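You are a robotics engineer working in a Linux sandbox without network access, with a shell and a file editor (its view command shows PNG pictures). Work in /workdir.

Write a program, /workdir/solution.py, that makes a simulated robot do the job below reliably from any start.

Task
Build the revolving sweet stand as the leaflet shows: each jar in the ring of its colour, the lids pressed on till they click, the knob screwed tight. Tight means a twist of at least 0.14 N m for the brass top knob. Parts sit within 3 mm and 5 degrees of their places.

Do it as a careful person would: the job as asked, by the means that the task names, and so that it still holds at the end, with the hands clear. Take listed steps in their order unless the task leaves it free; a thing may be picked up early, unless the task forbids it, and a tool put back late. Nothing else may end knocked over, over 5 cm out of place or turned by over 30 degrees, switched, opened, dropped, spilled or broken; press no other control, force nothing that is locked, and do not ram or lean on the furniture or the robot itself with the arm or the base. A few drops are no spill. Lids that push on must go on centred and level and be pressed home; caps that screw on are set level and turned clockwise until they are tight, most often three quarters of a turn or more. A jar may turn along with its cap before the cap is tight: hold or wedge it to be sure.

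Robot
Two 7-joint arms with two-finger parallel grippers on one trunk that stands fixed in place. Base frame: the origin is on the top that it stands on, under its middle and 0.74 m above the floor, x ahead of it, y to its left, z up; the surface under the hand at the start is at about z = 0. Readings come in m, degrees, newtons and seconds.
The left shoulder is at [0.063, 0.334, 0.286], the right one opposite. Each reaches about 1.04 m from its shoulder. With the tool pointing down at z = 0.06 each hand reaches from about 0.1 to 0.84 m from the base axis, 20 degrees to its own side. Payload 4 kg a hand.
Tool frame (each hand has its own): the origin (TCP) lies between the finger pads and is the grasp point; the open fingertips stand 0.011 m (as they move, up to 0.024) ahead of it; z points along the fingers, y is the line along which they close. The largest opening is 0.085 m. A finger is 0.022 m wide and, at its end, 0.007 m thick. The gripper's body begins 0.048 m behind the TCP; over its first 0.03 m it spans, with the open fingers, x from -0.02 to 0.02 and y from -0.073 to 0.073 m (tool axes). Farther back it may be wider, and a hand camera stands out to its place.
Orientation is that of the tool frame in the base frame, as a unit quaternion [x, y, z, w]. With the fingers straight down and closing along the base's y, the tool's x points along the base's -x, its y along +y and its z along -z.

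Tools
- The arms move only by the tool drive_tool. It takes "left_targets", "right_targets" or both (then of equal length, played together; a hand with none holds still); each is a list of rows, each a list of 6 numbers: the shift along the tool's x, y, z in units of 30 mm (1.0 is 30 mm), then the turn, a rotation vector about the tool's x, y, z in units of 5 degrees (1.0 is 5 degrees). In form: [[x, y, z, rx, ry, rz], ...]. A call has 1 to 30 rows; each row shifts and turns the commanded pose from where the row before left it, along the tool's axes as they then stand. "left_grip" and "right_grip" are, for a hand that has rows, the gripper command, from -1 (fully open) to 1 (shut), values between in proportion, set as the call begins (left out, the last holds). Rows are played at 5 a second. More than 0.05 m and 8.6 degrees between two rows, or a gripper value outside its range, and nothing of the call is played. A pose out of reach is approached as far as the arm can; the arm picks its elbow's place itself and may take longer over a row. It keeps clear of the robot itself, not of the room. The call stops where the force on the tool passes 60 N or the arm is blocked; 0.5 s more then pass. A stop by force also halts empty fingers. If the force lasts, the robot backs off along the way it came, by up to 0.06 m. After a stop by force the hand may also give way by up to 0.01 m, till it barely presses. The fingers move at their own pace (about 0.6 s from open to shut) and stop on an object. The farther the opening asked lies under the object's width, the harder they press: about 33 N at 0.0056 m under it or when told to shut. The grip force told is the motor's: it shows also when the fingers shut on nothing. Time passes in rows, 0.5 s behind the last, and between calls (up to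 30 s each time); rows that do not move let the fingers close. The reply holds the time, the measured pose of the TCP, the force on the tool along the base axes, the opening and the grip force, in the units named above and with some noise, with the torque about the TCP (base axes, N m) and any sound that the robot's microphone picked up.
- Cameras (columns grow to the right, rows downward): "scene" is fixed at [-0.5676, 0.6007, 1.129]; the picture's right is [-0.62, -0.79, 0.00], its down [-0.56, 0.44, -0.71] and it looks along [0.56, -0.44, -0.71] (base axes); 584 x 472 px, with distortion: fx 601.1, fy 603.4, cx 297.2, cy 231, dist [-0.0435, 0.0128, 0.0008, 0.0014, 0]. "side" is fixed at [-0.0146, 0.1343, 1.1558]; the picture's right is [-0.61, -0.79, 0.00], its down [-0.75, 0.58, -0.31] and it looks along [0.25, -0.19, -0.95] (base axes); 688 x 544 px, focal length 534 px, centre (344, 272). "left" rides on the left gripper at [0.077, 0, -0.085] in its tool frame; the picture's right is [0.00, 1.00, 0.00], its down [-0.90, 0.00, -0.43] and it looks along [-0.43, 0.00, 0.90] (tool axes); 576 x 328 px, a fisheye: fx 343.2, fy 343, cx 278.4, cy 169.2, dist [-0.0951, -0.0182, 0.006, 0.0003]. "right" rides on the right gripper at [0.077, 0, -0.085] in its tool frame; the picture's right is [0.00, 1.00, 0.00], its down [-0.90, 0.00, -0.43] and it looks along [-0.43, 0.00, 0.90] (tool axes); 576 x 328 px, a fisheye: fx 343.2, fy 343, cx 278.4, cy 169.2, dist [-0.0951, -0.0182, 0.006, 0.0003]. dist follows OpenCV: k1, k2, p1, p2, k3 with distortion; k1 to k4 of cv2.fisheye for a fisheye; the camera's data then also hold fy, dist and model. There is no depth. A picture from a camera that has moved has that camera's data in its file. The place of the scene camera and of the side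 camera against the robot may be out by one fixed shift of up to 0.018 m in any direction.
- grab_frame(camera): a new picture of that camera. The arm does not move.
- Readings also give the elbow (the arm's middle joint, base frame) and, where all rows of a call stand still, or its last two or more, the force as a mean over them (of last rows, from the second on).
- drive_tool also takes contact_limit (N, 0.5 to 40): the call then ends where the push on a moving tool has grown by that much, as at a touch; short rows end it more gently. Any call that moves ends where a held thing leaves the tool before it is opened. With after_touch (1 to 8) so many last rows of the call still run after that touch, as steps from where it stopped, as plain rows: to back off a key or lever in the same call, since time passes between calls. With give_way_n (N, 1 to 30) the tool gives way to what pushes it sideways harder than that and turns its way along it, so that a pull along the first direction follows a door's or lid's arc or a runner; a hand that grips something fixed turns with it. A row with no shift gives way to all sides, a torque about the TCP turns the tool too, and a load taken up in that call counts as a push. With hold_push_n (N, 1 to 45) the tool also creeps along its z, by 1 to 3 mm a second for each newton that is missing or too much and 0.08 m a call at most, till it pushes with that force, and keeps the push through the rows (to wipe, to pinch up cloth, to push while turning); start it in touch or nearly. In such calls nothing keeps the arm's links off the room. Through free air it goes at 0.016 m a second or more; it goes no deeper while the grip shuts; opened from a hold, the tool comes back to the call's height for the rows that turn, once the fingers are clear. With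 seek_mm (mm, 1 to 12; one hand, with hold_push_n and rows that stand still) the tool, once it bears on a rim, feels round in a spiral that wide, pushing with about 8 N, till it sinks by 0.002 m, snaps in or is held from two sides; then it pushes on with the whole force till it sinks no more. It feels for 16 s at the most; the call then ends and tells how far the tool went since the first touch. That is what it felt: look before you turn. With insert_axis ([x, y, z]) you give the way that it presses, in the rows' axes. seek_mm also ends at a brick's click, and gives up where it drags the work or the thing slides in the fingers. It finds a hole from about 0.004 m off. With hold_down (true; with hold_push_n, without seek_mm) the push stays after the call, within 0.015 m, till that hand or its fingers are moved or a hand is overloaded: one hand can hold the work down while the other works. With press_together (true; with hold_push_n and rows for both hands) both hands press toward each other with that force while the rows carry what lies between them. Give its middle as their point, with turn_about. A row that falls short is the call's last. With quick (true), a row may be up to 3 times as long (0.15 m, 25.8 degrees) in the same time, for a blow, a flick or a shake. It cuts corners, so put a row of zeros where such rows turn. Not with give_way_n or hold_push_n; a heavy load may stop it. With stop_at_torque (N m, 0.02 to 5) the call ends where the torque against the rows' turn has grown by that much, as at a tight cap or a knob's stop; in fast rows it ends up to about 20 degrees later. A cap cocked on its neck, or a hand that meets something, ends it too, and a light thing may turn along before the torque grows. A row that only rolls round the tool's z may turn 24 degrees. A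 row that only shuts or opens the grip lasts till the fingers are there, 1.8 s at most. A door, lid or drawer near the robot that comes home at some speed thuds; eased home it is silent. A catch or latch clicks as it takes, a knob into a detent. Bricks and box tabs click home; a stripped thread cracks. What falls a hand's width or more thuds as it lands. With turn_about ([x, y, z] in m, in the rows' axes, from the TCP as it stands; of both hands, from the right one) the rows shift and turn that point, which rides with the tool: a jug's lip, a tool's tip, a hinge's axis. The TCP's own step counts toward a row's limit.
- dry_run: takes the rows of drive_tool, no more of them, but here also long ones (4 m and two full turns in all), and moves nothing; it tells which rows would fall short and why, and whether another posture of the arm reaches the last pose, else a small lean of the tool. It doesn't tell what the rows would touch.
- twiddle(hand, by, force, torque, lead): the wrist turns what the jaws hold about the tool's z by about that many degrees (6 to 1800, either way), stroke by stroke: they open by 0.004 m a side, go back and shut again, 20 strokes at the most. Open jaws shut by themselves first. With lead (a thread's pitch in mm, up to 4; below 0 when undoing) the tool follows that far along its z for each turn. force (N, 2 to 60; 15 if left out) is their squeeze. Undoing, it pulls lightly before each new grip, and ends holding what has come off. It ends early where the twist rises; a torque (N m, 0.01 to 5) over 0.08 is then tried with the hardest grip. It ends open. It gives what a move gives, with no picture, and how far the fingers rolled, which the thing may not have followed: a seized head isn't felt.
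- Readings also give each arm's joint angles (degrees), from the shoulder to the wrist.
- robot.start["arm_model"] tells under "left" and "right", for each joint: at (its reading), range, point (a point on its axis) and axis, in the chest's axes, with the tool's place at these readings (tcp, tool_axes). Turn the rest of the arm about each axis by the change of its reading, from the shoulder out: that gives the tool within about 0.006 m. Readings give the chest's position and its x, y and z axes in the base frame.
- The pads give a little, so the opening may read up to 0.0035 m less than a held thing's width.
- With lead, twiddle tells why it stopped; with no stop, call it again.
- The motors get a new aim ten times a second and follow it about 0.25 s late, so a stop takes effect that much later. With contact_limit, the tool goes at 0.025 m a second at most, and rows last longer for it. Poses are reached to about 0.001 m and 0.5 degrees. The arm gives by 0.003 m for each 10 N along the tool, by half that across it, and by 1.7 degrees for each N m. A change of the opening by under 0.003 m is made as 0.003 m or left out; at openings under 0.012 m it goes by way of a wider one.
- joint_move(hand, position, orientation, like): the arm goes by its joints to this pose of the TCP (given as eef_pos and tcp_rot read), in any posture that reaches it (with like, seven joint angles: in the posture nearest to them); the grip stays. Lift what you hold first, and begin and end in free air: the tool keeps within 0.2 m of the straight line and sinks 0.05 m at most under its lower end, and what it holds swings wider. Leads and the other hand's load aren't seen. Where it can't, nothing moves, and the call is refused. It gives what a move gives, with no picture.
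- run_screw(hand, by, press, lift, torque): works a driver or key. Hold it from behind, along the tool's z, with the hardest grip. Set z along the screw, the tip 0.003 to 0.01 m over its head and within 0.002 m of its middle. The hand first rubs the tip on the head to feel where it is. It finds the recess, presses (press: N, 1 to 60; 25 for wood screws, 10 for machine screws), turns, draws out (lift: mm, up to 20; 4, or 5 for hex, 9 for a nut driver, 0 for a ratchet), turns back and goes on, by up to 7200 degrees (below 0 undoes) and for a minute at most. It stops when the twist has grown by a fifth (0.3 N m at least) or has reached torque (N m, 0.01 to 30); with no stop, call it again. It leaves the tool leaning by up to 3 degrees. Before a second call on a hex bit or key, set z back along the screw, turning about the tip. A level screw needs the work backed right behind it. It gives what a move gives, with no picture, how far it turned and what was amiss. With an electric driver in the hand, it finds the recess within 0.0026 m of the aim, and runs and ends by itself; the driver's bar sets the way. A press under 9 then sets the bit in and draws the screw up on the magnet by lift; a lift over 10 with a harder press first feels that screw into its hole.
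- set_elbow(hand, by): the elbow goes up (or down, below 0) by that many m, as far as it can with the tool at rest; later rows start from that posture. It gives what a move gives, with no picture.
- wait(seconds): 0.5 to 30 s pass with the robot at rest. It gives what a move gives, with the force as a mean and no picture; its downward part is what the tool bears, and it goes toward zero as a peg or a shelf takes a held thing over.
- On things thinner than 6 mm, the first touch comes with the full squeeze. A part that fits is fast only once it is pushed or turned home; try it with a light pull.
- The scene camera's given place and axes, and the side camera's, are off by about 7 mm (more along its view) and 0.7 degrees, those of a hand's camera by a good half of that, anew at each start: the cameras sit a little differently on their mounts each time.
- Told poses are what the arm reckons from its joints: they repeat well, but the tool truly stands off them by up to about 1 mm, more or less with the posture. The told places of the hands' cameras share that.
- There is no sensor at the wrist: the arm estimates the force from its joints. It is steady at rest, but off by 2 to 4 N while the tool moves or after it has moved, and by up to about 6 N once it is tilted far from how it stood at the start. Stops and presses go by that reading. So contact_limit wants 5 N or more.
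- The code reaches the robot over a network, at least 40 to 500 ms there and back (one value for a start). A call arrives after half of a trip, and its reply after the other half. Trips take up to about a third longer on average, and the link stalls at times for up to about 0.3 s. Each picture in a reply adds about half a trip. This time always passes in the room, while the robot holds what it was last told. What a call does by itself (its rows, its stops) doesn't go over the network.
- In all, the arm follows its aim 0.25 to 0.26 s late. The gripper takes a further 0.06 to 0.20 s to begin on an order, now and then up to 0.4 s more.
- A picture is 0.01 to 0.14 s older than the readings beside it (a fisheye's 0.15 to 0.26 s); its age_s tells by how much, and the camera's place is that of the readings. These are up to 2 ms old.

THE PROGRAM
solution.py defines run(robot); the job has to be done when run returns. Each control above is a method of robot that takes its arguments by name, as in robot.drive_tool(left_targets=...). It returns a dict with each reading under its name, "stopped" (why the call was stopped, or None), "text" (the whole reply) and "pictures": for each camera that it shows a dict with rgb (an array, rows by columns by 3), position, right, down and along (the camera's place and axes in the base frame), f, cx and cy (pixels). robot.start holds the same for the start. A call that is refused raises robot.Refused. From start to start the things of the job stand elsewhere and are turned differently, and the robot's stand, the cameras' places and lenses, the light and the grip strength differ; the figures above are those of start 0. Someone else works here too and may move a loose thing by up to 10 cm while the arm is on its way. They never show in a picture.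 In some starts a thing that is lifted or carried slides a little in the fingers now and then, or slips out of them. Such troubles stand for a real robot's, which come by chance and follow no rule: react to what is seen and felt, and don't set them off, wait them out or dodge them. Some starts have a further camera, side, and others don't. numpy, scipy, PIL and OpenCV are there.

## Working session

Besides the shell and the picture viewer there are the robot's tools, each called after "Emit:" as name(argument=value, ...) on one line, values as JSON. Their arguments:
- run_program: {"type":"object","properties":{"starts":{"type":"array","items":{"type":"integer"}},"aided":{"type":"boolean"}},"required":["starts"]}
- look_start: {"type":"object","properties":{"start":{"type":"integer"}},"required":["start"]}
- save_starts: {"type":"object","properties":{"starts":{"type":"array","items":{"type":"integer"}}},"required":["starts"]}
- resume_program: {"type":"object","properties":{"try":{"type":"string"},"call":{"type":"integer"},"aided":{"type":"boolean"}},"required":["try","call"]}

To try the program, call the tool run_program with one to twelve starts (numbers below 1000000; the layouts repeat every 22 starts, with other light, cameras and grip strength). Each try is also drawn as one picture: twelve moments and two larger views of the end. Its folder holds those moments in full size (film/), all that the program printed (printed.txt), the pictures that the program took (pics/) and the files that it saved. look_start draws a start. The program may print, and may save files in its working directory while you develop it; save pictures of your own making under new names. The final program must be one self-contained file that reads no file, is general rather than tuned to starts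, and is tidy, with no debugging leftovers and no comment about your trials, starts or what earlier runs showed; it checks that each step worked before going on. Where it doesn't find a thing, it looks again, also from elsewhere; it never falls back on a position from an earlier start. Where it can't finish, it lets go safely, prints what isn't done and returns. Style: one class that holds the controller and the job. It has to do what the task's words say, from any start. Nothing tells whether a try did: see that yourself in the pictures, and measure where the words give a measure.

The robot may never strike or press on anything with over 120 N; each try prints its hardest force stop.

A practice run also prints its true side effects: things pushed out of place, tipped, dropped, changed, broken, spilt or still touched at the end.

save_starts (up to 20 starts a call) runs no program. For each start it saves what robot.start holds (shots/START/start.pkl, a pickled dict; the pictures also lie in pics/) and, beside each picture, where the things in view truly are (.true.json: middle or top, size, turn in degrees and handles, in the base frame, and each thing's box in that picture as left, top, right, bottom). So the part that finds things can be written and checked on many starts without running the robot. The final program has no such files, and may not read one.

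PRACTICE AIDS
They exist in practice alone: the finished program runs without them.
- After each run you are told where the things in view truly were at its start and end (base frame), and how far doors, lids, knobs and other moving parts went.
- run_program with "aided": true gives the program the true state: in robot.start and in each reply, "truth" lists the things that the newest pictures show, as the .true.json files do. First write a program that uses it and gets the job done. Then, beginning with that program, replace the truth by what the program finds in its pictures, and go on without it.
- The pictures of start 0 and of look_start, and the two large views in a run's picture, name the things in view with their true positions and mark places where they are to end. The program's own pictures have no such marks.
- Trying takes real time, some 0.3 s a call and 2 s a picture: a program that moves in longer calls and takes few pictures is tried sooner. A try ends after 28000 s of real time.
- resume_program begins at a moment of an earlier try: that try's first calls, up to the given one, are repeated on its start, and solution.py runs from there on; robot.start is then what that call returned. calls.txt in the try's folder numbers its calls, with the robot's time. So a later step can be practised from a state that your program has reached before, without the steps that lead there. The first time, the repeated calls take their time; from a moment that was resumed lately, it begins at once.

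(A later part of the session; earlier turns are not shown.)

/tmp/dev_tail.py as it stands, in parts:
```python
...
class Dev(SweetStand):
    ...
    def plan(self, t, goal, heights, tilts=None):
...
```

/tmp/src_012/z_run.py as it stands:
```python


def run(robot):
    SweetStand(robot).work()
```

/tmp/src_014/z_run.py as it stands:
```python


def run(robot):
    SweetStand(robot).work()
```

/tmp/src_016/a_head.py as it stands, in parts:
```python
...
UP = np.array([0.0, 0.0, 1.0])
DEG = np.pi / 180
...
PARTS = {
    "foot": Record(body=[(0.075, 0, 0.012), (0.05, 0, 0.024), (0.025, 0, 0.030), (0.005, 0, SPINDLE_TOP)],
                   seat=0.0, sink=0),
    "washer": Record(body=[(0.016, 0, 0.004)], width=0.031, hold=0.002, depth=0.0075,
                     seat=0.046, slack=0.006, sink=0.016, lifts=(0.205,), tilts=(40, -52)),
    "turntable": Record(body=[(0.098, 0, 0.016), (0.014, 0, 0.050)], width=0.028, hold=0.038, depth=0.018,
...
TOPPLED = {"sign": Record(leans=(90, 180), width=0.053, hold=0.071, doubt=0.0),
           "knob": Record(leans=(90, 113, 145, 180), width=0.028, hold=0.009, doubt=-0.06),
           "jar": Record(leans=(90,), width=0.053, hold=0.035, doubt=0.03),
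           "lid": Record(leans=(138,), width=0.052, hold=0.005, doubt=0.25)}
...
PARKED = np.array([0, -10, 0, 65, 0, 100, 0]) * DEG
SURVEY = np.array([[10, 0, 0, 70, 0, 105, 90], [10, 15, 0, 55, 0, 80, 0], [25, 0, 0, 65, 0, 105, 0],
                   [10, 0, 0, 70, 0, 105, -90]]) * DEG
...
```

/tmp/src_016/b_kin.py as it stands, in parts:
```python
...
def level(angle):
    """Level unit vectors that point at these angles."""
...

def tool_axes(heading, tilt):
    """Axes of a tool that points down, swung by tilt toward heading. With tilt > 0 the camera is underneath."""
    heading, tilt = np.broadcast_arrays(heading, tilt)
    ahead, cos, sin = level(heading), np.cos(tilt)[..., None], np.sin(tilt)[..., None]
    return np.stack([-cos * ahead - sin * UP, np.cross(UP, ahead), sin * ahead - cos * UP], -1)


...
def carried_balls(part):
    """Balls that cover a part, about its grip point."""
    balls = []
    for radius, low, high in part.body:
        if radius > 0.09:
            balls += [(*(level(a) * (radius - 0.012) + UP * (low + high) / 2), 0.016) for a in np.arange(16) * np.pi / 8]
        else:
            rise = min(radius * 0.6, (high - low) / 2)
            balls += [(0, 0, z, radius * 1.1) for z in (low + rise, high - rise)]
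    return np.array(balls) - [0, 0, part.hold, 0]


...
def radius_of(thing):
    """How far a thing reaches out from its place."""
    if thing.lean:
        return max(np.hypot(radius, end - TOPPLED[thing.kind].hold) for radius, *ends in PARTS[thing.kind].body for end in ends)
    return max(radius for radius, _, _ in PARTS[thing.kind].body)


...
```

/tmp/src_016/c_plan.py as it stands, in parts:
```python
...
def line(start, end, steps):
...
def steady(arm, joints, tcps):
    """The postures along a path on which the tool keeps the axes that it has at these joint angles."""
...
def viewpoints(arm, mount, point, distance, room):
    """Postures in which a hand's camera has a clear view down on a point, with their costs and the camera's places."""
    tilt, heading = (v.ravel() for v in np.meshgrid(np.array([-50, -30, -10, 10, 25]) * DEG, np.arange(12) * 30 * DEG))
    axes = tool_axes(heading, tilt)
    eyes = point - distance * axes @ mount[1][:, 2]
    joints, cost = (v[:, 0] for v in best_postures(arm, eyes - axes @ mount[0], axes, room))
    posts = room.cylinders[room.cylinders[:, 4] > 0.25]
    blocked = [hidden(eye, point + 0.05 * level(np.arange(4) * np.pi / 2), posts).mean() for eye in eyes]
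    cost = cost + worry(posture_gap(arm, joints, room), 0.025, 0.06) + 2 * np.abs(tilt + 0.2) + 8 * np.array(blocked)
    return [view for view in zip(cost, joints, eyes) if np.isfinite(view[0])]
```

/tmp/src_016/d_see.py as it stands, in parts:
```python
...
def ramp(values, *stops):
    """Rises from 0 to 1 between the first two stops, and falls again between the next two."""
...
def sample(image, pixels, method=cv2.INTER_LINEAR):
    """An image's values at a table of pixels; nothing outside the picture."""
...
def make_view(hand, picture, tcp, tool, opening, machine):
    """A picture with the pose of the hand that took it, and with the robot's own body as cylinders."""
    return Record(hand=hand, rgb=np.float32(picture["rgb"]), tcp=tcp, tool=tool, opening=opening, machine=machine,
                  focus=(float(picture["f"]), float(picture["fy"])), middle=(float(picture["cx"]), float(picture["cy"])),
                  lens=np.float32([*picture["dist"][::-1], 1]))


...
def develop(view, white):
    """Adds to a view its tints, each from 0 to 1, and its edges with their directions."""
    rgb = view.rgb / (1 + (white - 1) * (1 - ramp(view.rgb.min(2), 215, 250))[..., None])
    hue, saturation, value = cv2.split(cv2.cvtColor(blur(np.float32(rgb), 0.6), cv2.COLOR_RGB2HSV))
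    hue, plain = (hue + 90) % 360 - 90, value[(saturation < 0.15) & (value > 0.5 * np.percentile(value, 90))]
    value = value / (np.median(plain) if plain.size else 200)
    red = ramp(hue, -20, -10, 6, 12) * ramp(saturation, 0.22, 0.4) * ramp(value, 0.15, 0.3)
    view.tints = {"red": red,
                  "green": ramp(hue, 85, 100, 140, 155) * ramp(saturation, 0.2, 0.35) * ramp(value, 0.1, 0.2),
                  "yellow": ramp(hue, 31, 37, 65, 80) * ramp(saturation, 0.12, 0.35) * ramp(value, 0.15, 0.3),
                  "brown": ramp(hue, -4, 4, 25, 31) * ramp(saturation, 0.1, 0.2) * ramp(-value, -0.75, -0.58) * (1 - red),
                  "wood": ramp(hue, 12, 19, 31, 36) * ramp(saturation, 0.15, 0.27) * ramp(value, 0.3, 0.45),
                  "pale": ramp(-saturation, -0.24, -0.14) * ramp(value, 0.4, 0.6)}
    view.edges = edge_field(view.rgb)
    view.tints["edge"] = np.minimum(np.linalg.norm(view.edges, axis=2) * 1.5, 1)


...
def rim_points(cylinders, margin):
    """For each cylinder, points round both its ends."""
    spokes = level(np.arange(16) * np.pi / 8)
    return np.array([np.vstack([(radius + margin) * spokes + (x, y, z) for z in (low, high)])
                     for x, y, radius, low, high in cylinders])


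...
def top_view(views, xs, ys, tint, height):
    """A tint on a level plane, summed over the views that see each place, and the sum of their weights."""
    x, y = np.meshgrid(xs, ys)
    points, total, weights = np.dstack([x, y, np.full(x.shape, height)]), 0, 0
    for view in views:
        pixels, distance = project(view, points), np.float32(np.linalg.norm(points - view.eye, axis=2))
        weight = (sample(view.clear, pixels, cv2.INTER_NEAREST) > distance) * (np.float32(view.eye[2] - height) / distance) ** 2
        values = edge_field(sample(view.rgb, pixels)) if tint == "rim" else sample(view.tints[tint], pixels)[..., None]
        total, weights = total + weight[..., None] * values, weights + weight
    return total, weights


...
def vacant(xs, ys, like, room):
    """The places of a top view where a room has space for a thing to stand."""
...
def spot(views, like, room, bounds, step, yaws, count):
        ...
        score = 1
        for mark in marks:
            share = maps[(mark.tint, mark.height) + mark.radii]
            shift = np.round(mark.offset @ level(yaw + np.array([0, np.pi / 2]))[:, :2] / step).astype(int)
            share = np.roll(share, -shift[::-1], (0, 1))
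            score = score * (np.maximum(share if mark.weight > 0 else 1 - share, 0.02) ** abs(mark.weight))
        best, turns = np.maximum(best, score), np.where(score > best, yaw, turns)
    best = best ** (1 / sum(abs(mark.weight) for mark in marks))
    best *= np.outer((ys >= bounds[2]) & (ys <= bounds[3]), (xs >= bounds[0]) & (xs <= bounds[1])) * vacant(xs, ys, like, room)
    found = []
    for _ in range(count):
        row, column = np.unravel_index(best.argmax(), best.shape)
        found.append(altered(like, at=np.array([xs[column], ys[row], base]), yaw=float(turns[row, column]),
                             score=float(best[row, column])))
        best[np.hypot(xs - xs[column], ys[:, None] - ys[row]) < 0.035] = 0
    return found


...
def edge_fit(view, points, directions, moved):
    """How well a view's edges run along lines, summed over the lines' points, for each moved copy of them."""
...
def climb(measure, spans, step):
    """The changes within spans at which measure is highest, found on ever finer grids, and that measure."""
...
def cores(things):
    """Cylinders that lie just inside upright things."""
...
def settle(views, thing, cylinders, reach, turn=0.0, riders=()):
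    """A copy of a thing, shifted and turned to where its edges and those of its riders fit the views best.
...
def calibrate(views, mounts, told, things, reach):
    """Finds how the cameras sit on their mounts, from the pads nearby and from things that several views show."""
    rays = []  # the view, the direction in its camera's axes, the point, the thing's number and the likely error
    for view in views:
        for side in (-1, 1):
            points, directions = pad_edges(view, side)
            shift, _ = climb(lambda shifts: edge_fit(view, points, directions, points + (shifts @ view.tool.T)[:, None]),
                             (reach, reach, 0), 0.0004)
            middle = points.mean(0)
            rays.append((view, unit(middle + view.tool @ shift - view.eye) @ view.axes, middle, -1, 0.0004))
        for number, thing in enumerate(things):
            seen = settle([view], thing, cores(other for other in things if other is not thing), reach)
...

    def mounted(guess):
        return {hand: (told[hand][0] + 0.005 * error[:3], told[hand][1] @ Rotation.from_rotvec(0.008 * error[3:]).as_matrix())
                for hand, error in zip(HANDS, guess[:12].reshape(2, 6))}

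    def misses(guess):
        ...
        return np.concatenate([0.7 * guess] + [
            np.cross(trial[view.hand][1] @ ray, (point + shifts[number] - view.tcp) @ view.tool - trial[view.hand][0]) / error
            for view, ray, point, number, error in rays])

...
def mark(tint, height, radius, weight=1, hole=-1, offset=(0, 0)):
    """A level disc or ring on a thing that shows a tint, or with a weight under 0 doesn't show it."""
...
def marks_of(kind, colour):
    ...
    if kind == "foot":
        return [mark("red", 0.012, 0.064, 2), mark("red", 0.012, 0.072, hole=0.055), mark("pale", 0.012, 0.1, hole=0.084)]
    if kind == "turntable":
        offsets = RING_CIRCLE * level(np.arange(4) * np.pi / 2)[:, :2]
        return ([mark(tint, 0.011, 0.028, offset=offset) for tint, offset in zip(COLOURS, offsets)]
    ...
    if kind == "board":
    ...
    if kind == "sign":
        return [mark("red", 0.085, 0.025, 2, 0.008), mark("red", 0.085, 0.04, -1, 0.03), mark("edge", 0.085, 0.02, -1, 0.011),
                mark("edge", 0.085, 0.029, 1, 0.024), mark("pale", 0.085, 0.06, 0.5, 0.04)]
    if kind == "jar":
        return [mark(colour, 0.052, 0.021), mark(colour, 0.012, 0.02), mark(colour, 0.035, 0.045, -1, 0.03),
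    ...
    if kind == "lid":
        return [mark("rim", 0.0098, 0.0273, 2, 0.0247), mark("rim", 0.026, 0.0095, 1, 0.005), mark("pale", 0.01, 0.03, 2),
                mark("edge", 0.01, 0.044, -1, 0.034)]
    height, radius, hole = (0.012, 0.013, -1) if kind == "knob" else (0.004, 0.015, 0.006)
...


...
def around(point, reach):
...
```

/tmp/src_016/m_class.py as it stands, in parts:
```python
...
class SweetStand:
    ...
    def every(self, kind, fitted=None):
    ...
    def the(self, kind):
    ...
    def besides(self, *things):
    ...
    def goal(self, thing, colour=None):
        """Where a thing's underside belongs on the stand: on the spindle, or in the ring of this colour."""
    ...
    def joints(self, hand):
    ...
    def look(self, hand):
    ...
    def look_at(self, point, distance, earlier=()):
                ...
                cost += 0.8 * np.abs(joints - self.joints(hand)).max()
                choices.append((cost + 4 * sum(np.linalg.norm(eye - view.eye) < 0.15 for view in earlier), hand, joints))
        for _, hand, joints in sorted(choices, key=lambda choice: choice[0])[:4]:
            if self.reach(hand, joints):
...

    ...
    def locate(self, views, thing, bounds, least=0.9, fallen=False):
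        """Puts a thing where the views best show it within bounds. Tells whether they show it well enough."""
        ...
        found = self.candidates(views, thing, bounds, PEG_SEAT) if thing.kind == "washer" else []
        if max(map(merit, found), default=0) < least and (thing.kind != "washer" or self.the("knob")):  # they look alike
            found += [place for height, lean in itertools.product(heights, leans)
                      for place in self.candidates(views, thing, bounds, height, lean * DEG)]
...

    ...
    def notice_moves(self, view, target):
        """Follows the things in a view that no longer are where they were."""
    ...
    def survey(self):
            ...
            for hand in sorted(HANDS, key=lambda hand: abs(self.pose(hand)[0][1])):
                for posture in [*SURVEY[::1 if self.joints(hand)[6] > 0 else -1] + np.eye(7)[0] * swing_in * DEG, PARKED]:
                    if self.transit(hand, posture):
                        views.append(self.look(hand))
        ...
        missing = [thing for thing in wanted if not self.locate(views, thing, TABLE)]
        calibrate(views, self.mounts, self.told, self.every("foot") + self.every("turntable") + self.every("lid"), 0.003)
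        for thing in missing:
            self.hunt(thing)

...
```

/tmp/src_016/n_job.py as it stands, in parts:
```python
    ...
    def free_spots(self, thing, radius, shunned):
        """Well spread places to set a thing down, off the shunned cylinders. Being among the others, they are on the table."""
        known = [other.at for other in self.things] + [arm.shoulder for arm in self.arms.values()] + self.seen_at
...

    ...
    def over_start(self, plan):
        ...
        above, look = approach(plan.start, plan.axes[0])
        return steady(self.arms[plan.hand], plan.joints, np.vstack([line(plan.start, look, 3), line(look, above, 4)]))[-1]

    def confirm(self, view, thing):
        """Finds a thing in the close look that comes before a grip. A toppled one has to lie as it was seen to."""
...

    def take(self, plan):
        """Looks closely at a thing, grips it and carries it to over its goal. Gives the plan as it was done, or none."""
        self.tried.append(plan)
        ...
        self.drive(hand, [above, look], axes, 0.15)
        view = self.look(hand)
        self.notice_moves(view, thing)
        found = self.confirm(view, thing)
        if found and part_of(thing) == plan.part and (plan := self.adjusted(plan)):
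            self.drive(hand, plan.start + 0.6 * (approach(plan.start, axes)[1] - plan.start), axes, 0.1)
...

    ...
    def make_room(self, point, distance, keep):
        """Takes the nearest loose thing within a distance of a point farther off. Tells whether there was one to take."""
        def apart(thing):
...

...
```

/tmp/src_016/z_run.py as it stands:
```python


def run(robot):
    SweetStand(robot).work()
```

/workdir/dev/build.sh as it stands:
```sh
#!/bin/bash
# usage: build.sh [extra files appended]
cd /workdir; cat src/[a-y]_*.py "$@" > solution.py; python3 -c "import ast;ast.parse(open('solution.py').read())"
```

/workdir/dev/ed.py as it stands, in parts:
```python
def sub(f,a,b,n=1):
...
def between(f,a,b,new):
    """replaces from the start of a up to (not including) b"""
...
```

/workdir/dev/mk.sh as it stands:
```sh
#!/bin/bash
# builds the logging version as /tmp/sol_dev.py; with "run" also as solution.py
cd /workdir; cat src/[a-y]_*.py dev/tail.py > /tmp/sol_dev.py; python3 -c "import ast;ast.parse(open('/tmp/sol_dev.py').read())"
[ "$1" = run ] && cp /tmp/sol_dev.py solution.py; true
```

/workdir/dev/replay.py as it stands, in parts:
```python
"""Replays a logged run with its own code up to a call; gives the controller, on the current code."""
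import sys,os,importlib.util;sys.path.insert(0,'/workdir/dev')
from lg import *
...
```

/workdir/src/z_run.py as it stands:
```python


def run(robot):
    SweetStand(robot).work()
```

```bash
cd /workdir; cat > /tmp/e.py <<'EOF'
import sys; sys.path.insert(0,'/workdir/dev')
from ed import *
sub('b_kin.py','''            balls += [(*(level(a) * (radius - 0.012) + UP * (low + high) / 2), 0.016) for a in np.arange(16) * np.pi / 8]
''','''            balls += [(*(spoke * (radius - 0.012) + UP * (low + high) / 2), 0.016) for spoke in SPOKES]
''')
sub('b_kin.py','''        return max(np.hypot(radius, end - TOPPLED[thing.kind].hold) for radius, *ends in PARTS[thing.kind].body for end in ends)
''','''        return max(np.hypot(radius, height - TOPPLED[thing.kind].hold)
                   for radius, *heights in PARTS[thing.kind].body for height in heights)
''')
sub('b_kin.py','''for spoke in SPOKES]''','''for spoke in spokes(16)]''')
sub('b_kin.py','''def tool_axes(heading, tilt):''','''def spokes(count):
    """So many level unit vectors, evenly spread all round."""
    return level(np.arange(count) * 2 * np.pi / count)


def tool_axes(heading, tilt):''')
sub('c_plan.py','point + 0.05 * level(np.arange(4) * np.pi / 2)','point + 0.05 * spokes(4)')
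sub('d_see.py','''    spokes = level(np.arange(16) * np.pi / 8)
    return np.array([np.vstack([(radius + margin) * spokes + (x, y, z) for z in (low, high)])''','''    return np.array([np.vstack([(radius + margin) * spokes(16) + (x, y, z) for z in (low, high)])''')
sub('d_see.py','RING_CIRCLE * level(np.arange(4) * np.pi / 2)[:, :2]','RING_CIRCLE * spokes(4)[:, :2]')
sub('d_see.py','''                  focus=(float(picture["f"]), float(picture["fy"])), middle=(float(picture["cx"]), float(picture["cy"])),
                  lens=np.float32([*picture["dist"][::-1], 1]))''','''                  focus=(float(picture["f"]), float(picture["fy"])), lens=np.float32([*picture["dist"][::-1], 1]),
                  middle=(float(picture["cx"]), float(picture["cy"])))''')
sub('d_see.py','''    view.tints = {"red": red,''','''    dark = ramp(-value, -0.75, -0.58)
    view.tints = {"red": red,''')
sub('d_see.py','''* ramp(-value, -0.75, -0.58) * (1 - red),''','''* dark * (1 - red),''')
sub('d_see.py','''        weight = (sample(view.clear, pixels, cv2.INTER_NEAREST) > distance) * (np.float32(view.eye[2] - height) / distance) ** 2
''','''        steepness = np.float32(view.eye[2] - height) / distance
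        weight = (sample(view.clear, pixels, cv2.INTER_NEAREST) > distance) * steepness ** 2
''')
sub('d_see.py','''    best *= np.outer((ys >= bounds[2]) & (ys <= bounds[3]), (xs >= bounds[0]) & (xs <= bounds[1])) * vacant(xs, ys, like, room)
''','''    best *= np.outer((ys >= bounds[2]) & (ys <= bounds[3]), (xs >= bounds[0]) & (xs <= bounds[1]))
    best *= vacant(xs, ys, like, room)
''')
sub('d_see.py','''            shift, _ = climb(lambda shifts: edge_fit(view, points, directions, points + (shifts @ view.tool.T)[:, None]),
''','''            shift, _ = climb(lambda moves: edge_fit(view, points, directions, points + (moves @ view.tool.T)[:, None]),
''')
sub('d_see.py','''        return {hand: (told[hand][0] + 0.005 * error[:3], told[hand][1] @ Rotation.from_rotvec(0.008 * error[3:]).as_matrix())
''','''        return {hand: (told[hand][0] + 0.005 * error[:3],
                       told[hand][1] @ Rotation.from_rotvec(0.008 * error[3:]).as_matrix())
''')
sub('d_see.py','''            np.cross(trial[view.hand][1] @ ray, (point + shifts[number] - view.tcp) @ view.tool - trial[view.hand][0]) / error
            for view, ray, point, number, error in rays])''','''            np.cross(trial[view.hand][1] @ ray, (point + shifts[number] - view.tcp) @ view.tool - trial[view.hand][0])
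            / error for view, ray, point, number, error in rays])''')
sub('d_see.py','''        return [mark("red", 0.012, 0.064, 2), mark("red", 0.012, 0.072, hole=0.055), mark("pale", 0.012, 0.1, hole=0.084)]''',
'''        return [mark("red", 0.012, 0.064, 2), mark("red", 0.012, 0.072, hole=0.055),
                mark("pale", 0.012, 0.1, hole=0.084)]''')
sub('d_see.py','''        return [mark("red", 0.085, 0.025, 2, 0.008), mark("red", 0.085, 0.04, -1, 0.03), mark("edge", 0.085, 0.02, -1, 0.011),
                mark("edge", 0.085, 0.029, 1, 0.024), mark("pale", 0.085, 0.06, 0.5, 0.04)]''',
'''        return [mark("red", 0.085, 0.025, 2, 0.008), mark("red", 0.085, 0.04, -1, 0.03),
                mark("edge", 0.085, 0.02, -1, 0.011), mark("edge", 0.085, 0.029, 1, 0.024),
                mark("pale", 0.085, 0.06, 0.5, 0.04)]''')
sub('d_see.py','''        return [mark("rim", 0.0098, 0.0273, 2, 0.0247), mark("rim", 0.026, 0.0095, 1, 0.005), mark("pale", 0.01, 0.03, 2),
                mark("edge", 0.01, 0.044, -1, 0.034)]''','''        return [mark("rim", 0.0098, 0.0273, 2, 0.0247), mark("rim", 0.026, 0.0095, 1, 0.005),
                mark("pale", 0.01, 0.03, 2), mark("edge", 0.01, 0.044, -1, 0.034)]''')
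sub('m_class.py','''                choices.append((cost + 4 * sum(np.linalg.norm(eye - view.eye) < 0.15 for view in earlier), hand, joints))
''','''                cost += 4 * sum(np.linalg.norm(eye - view.eye) < 0.15 for view in earlier)
                choices.append((cost, hand, joints))
''')
sub('m_class.py','''        if max(map(merit, found), default=0) < least and (thing.kind != "washer" or self.the("knob")):  # they look alike
''','''        mistakable = thing.kind == "washer" and not self.the("knob")  # off its peg, the washer looks like the knob
        if max(map(merit, found), default=0) < least and not mistakable:
''')
sub('m_class.py','''                for posture in [*SURVEY[::1 if self.joints(hand)[6] > 0 else -1] + np.eye(7)[0] * swing_in * DEG, PARKED]:
''','''                tour = SURVEY[::1 if self.joints(hand)[6] > 0 else -1] + np.eye(7)[0] * swing_in * DEG
                for posture in [*tour, PARKED]:
''')
sub('m_class.py','''        calibrate(views, self.mounts, self.told, self.every("foot") + self.every("turntable") + self.every("lid"), 0.003)
''','''        landmarks = [thing for thing in self.things if thing.kind in ("foot", "turntable", "lid")]
        calibrate(views, self.mounts, self.told, landmarks, 0.003)
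''')
sub('n_job.py','''"""Well spread places to set a thing down, off the shunned cylinders. Being among the others, they are on the table."""''',
'''"""Well spread places to set a thing down: among the others, so on the table, and off the shunned cylinders."""''')
sub('n_job.py','''        return steady(self.arms[plan.hand], plan.joints, np.vstack([line(plan.start, look, 3), line(look, above, 4)]))[-1]
''','''        way = np.vstack([line(plan.start, look, 3), line(look, above, 4)])
        return steady(self.arms[plan.hand], plan.joints, way)[-1]
''')
sub('n_job.py','''"""Looks closely at a thing, grips it and carries it to over its goal. Gives the plan as it was done, or none."""''',
'''"""Looks closely at a thing, grips it and carries it to over its goal. Gives the plan as done, or none."""''')
sub('n_job.py','''"""Takes the nearest loose thing within a distance of a point farther off. Tells whether there was one to take."""''',
'''"""Takes the nearest loose thing within a distance of a point farther off. Tells whether there was one."""''')
between('n_job.py','    def confirm(self','    def take(self','''    def recognise(self, view, thing):
        """Finds a thing in a close view. A toppled one has to lie as it was seen to."""
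        if not thing.lean and self.locate([view], thing, around(thing.at, 0.12)):
            return True
        seen = settle([view], thing, cores(self.besides(thing)), 0.006, 8 * DEG * bool(thing.lean))
        thing.at = seen.at
        return seen.fit > (0.25 if thing.lean else 0.45) and seen.share > 0.5

    def confirm(self, hand, thing):
        """Looks at a thing before it is gripped, until two sightings agree on its place. Tells whether they do."""
        for _ in range(4):
            before, view = thing.at, self.look(hand)
            self.notice_moves(view, thing)
            if not self.recognise(view, thing):
                break
            if np.linalg.norm(thing.at - before) < 0.004:
                return True
        return False

''')
sub('n_job.py','''        view = self.look(hand)
        self.notice_moves(view, thing)
        found = self.confirm(view, thing)
''','''        found = self.confirm(hand, thing)
''')
EOF
python3 /tmp/e.py; awk 'length>120 {print FILENAME":"FNR": "length": "$0}' src/*.py; cat dev/tail.py; cat dev/fk.sh
```

```text
import pickle, time, traceback
np.set_printoptions(precision=3, suppress=True, linewidth=200)
class Dev(SweetStand):
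    depth = 0
    def __init__(self, robot):
        super().__init__(robot)
        self.log, self.n, self.out, self.T = [('start', {}, dict(robot.start))], 0, open('trace.txt', 'w'), {}
    def note(self, *w):
        print(f"{self.n:4} {self.state['clock']:6.0f}", '  ' * self.depth, *w, file=self.out, flush=True)
    def call(self, control, **a):
        t0, c0 = time.time(), self.state['clock']
        try: r = super().call(control, **a)
        except self.robot.Refused as e:
            self.n += 1; self.note('REFUSED', control, str(e)[:200]); raise
        self.n += 1
        self.log.append((control, a, dict(self.state) | dict(real=time.time() - t0, sim=self.state['clock'] - c0, stopped=r.get('stopped'), heard=r.get('heard'), pictures=r.get('pictures'), tag=getattr(self, 'tag', ''))))
        if r.get('stopped') or r.get('heard'): self.note('.', control, [k for k in a if 'targets' not in k], str(r.get('stopped'))[:110], r.get('heard'))
        return r
    def true(self, thing):
        T = [u for u in self.state.get('truth', []) if u['name'].split()[-1] == thing.kind and (thing.kind != 'jar' or u['name'].startswith(thing.colour))]
        if not T: return ''
        at = lambda u: np.r_[u['centre'][:2], u['centre'][2] - u['size'][2] / 2]
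        u = min(T, key=lambda u: np.linalg.norm(at(u) - thing.at))
        yaw = f" yaw {wrap(thing.yaw - u['yaw'] * DEG - np.pi / 4) / DEG:.0f}" if thing.kind == 'turntable' else ''
        return f"err {((thing.at - at(u)) * 1e3).round(1)}{yaw}" + (f" TILT {u['tilt']}" if u['tilt'] > 2 else '')
    def show(self, v):
        if isinstance(v, Record) and hasattr(v, 'kind'): return f"<{name_of(v)} {v.at}{f' LEAN {v.lean / DEG:.0f} y{v.yaw / DEG:.0f}' if v.lean else ''} {self.true(v)}>"
        if isinstance(v, Record) and hasattr(v, 'tcps'):
            return f"<{v.hand} t{v.tilt / DEG:.0f} h{v.heading / DEG:.0f} r{v.turn / DEG:.0f} c{v.cost:.1f} to {v.goals[v.spot]} {self.show(v.thing)} op {self.state[v.hand + '_opening']}>"
        if isinstance(v, (list, tuple)) and len(v) and isinstance(v[0], Record): return f"[{len(v)}]" + (self.show(v[0]) if not hasattr(v[0], 'rgb') else '')
        if isinstance(v, Record): return '<>'
        if isinstance(v, float): return f'{v:.4f}'
        if isinstance(v, tuple): return str(np.array(v))
        if isinstance(v, np.ndarray) and v.shape == (7,): return str((v / DEG).round())
        return str(v).replace('\n', '')[:60]
def traced(name, enter):
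    def f(self, *a, **k):
        if enter: self.note(name, *map(self.show, a)); self.depth += 1
        t0, tag, self.tag = time.process_time(), getattr(self, 'tag', ''), name
        try: r = getattr(super(Dev, self), name)(*a, **k)
        finally: self.depth -= enter; self.tag = tag
        extra = self.show(self.the('turntable') if self.the('turntable').fitted else self.the('foot')) if name == 'measure_stand' else ''
        self.note('=' * enter + name, *map(self.show, a), '->', self.show(r), extra, f'({time.process_time() - t0:.1f}s)')
        return r
    setattr(Dev, name, f)
for name in 'survey fit hunt take put_back set_aside make_room seat put_on regrip press_home screw_tight inspect_stand'.split(): traced(name, True)
for name in 'locate confirm measure_stand lower transit plans adjusted look_at'.split(): traced(name, False)
_search, _settle = search, settle
def search(views, like, *a):
    found = _search(views, like, *a)
    if DEV: DEV[0].note('  search', name_of(like), like.at[2], round(like.lean / DEG), *[f'{p.at[:2]} s{p.score:.2f} f{p.fit:.2f} sh{p.share:.2f}' for p in sorted(found, key=merit)[::-1][:3]])
    return found
DEV = []
def run(robot):
    d = Dev(robot); t0 = time.time(); DEV[:] = [d]
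    try: d.work()
    except BaseException:
        print(traceback.format_exc()[-900:]); d.note(traceback.format_exc())
    finally:
        d.note('real', time.time() - t0, 'cpu', time.process_time()); pickle.dump(d.log, open('log.pkl', 'wb'))
#!/bin/bash
# runs the fake on the given cases, two at a time
cd /workdir; export OMP_NUM_THREADS=1; echo "$@" | xargs -n1 | xargs -P2 -I{} sh -c 'python3 dev/fake.py {} 2>&1 | tr "\n" " " | sed "s/The stand is built. */ok /" | cut -c1-${W:-330}; echo' | grep .
```

```bash
cd /workdir; sed -i "s/'locate confirm measure_stand/'locate recognise confirm measure_stand/" dev/tail.py; dev/mk.sh; time W=260 dev/fk.sh 13 15 16 17 19 20 13:3 16:5 17:2 19:7 2>&1 | tail -20
```

```text
13 ok clock 610 cpu 11 worst (0.0039, 'drive', 31) asides 0 hunts 0 takes 12 looks 13 [] [] 
15 ok clock 688 cpu 13 worst (0.0039, 'drive', 32) asides 2 hunts 0 takes 14 looks 13 [] [] 
16 ok clock 653 cpu 12 worst (0.0039, 'drive', 31) asides 0 hunts 0 takes 12 looks 13 [] [] 
17 ok clock 620 cpu 11 worst (0.0039, 'drive', 32) asides 0 hunts 0 takes 12 looks 13 [] [] 
20 ok clock 636 cpu 11 worst (0.0039, 'drive', 31) asides 0 hunts 0 takes 12 looks 13 [] [] 
19 ok clock 693 cpu 12 worst (0.0039, 'drive', 30) asides 1 hunts 0 takes 13 looks 13 [] [] 
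13:3 ok clock 668 cpu 12 worst (0.0039, 'drive', 31) asides 1 hunts 2 takes 14 looks 19 [] ['moved sweet jar lid@56', 'toppled brown sweet jar 90', 'slip@157', 'lean0'] 
16:5 ok clock 746 cpu 16 worst (0.0039, 'drive', 31) asides 1 hunts 2 takes 18 looks 19 [] ['slip@196', 'slip@213', 'moved sweet jar lid@239', 'moved sweet jar lid@285'] 
17:2 ok clock 808 cpu 19 worst (0.0039, 'drive', 32) asides 4 hunts 6 takes 19 looks 31 [] ['moved red sweet jar@131', 'toppled red sweet jar 90', 'slip@164', 'lean90', 'lean0', 'toppled sweet jar lid 138', 'slip@275', 'moved sweet jar lid@286', 'lean0'] 
19:7 ok clock 898 cpu 20 worst (0.0039, 'drive', 30) asides 5 hunts 7 takes 19 looks 34 [] ['toppled brass top knob 145', 'slip@83', 'lean90', 'lean90', 'lean0', 'moved sweet jar lid@181', 'moved sweet jar lid@272', 'toppled sweet jar lid 138', 'slip@330', 'le
real	1m14.056s
user	2m16.833s
sys	0m3.961s
```

```bash
cd /workdir; dev/build.sh src/z_run.py; wc -l solution.py; python3 -m pyflakes solution.py 2>&1 | head; grep -n "open(\|pickle\|truth\|sleep" solution.py; cp solution.py /tmp/solution_017.py
```

```text
1688 solution.py
python3.13: No module named pyflakes
```

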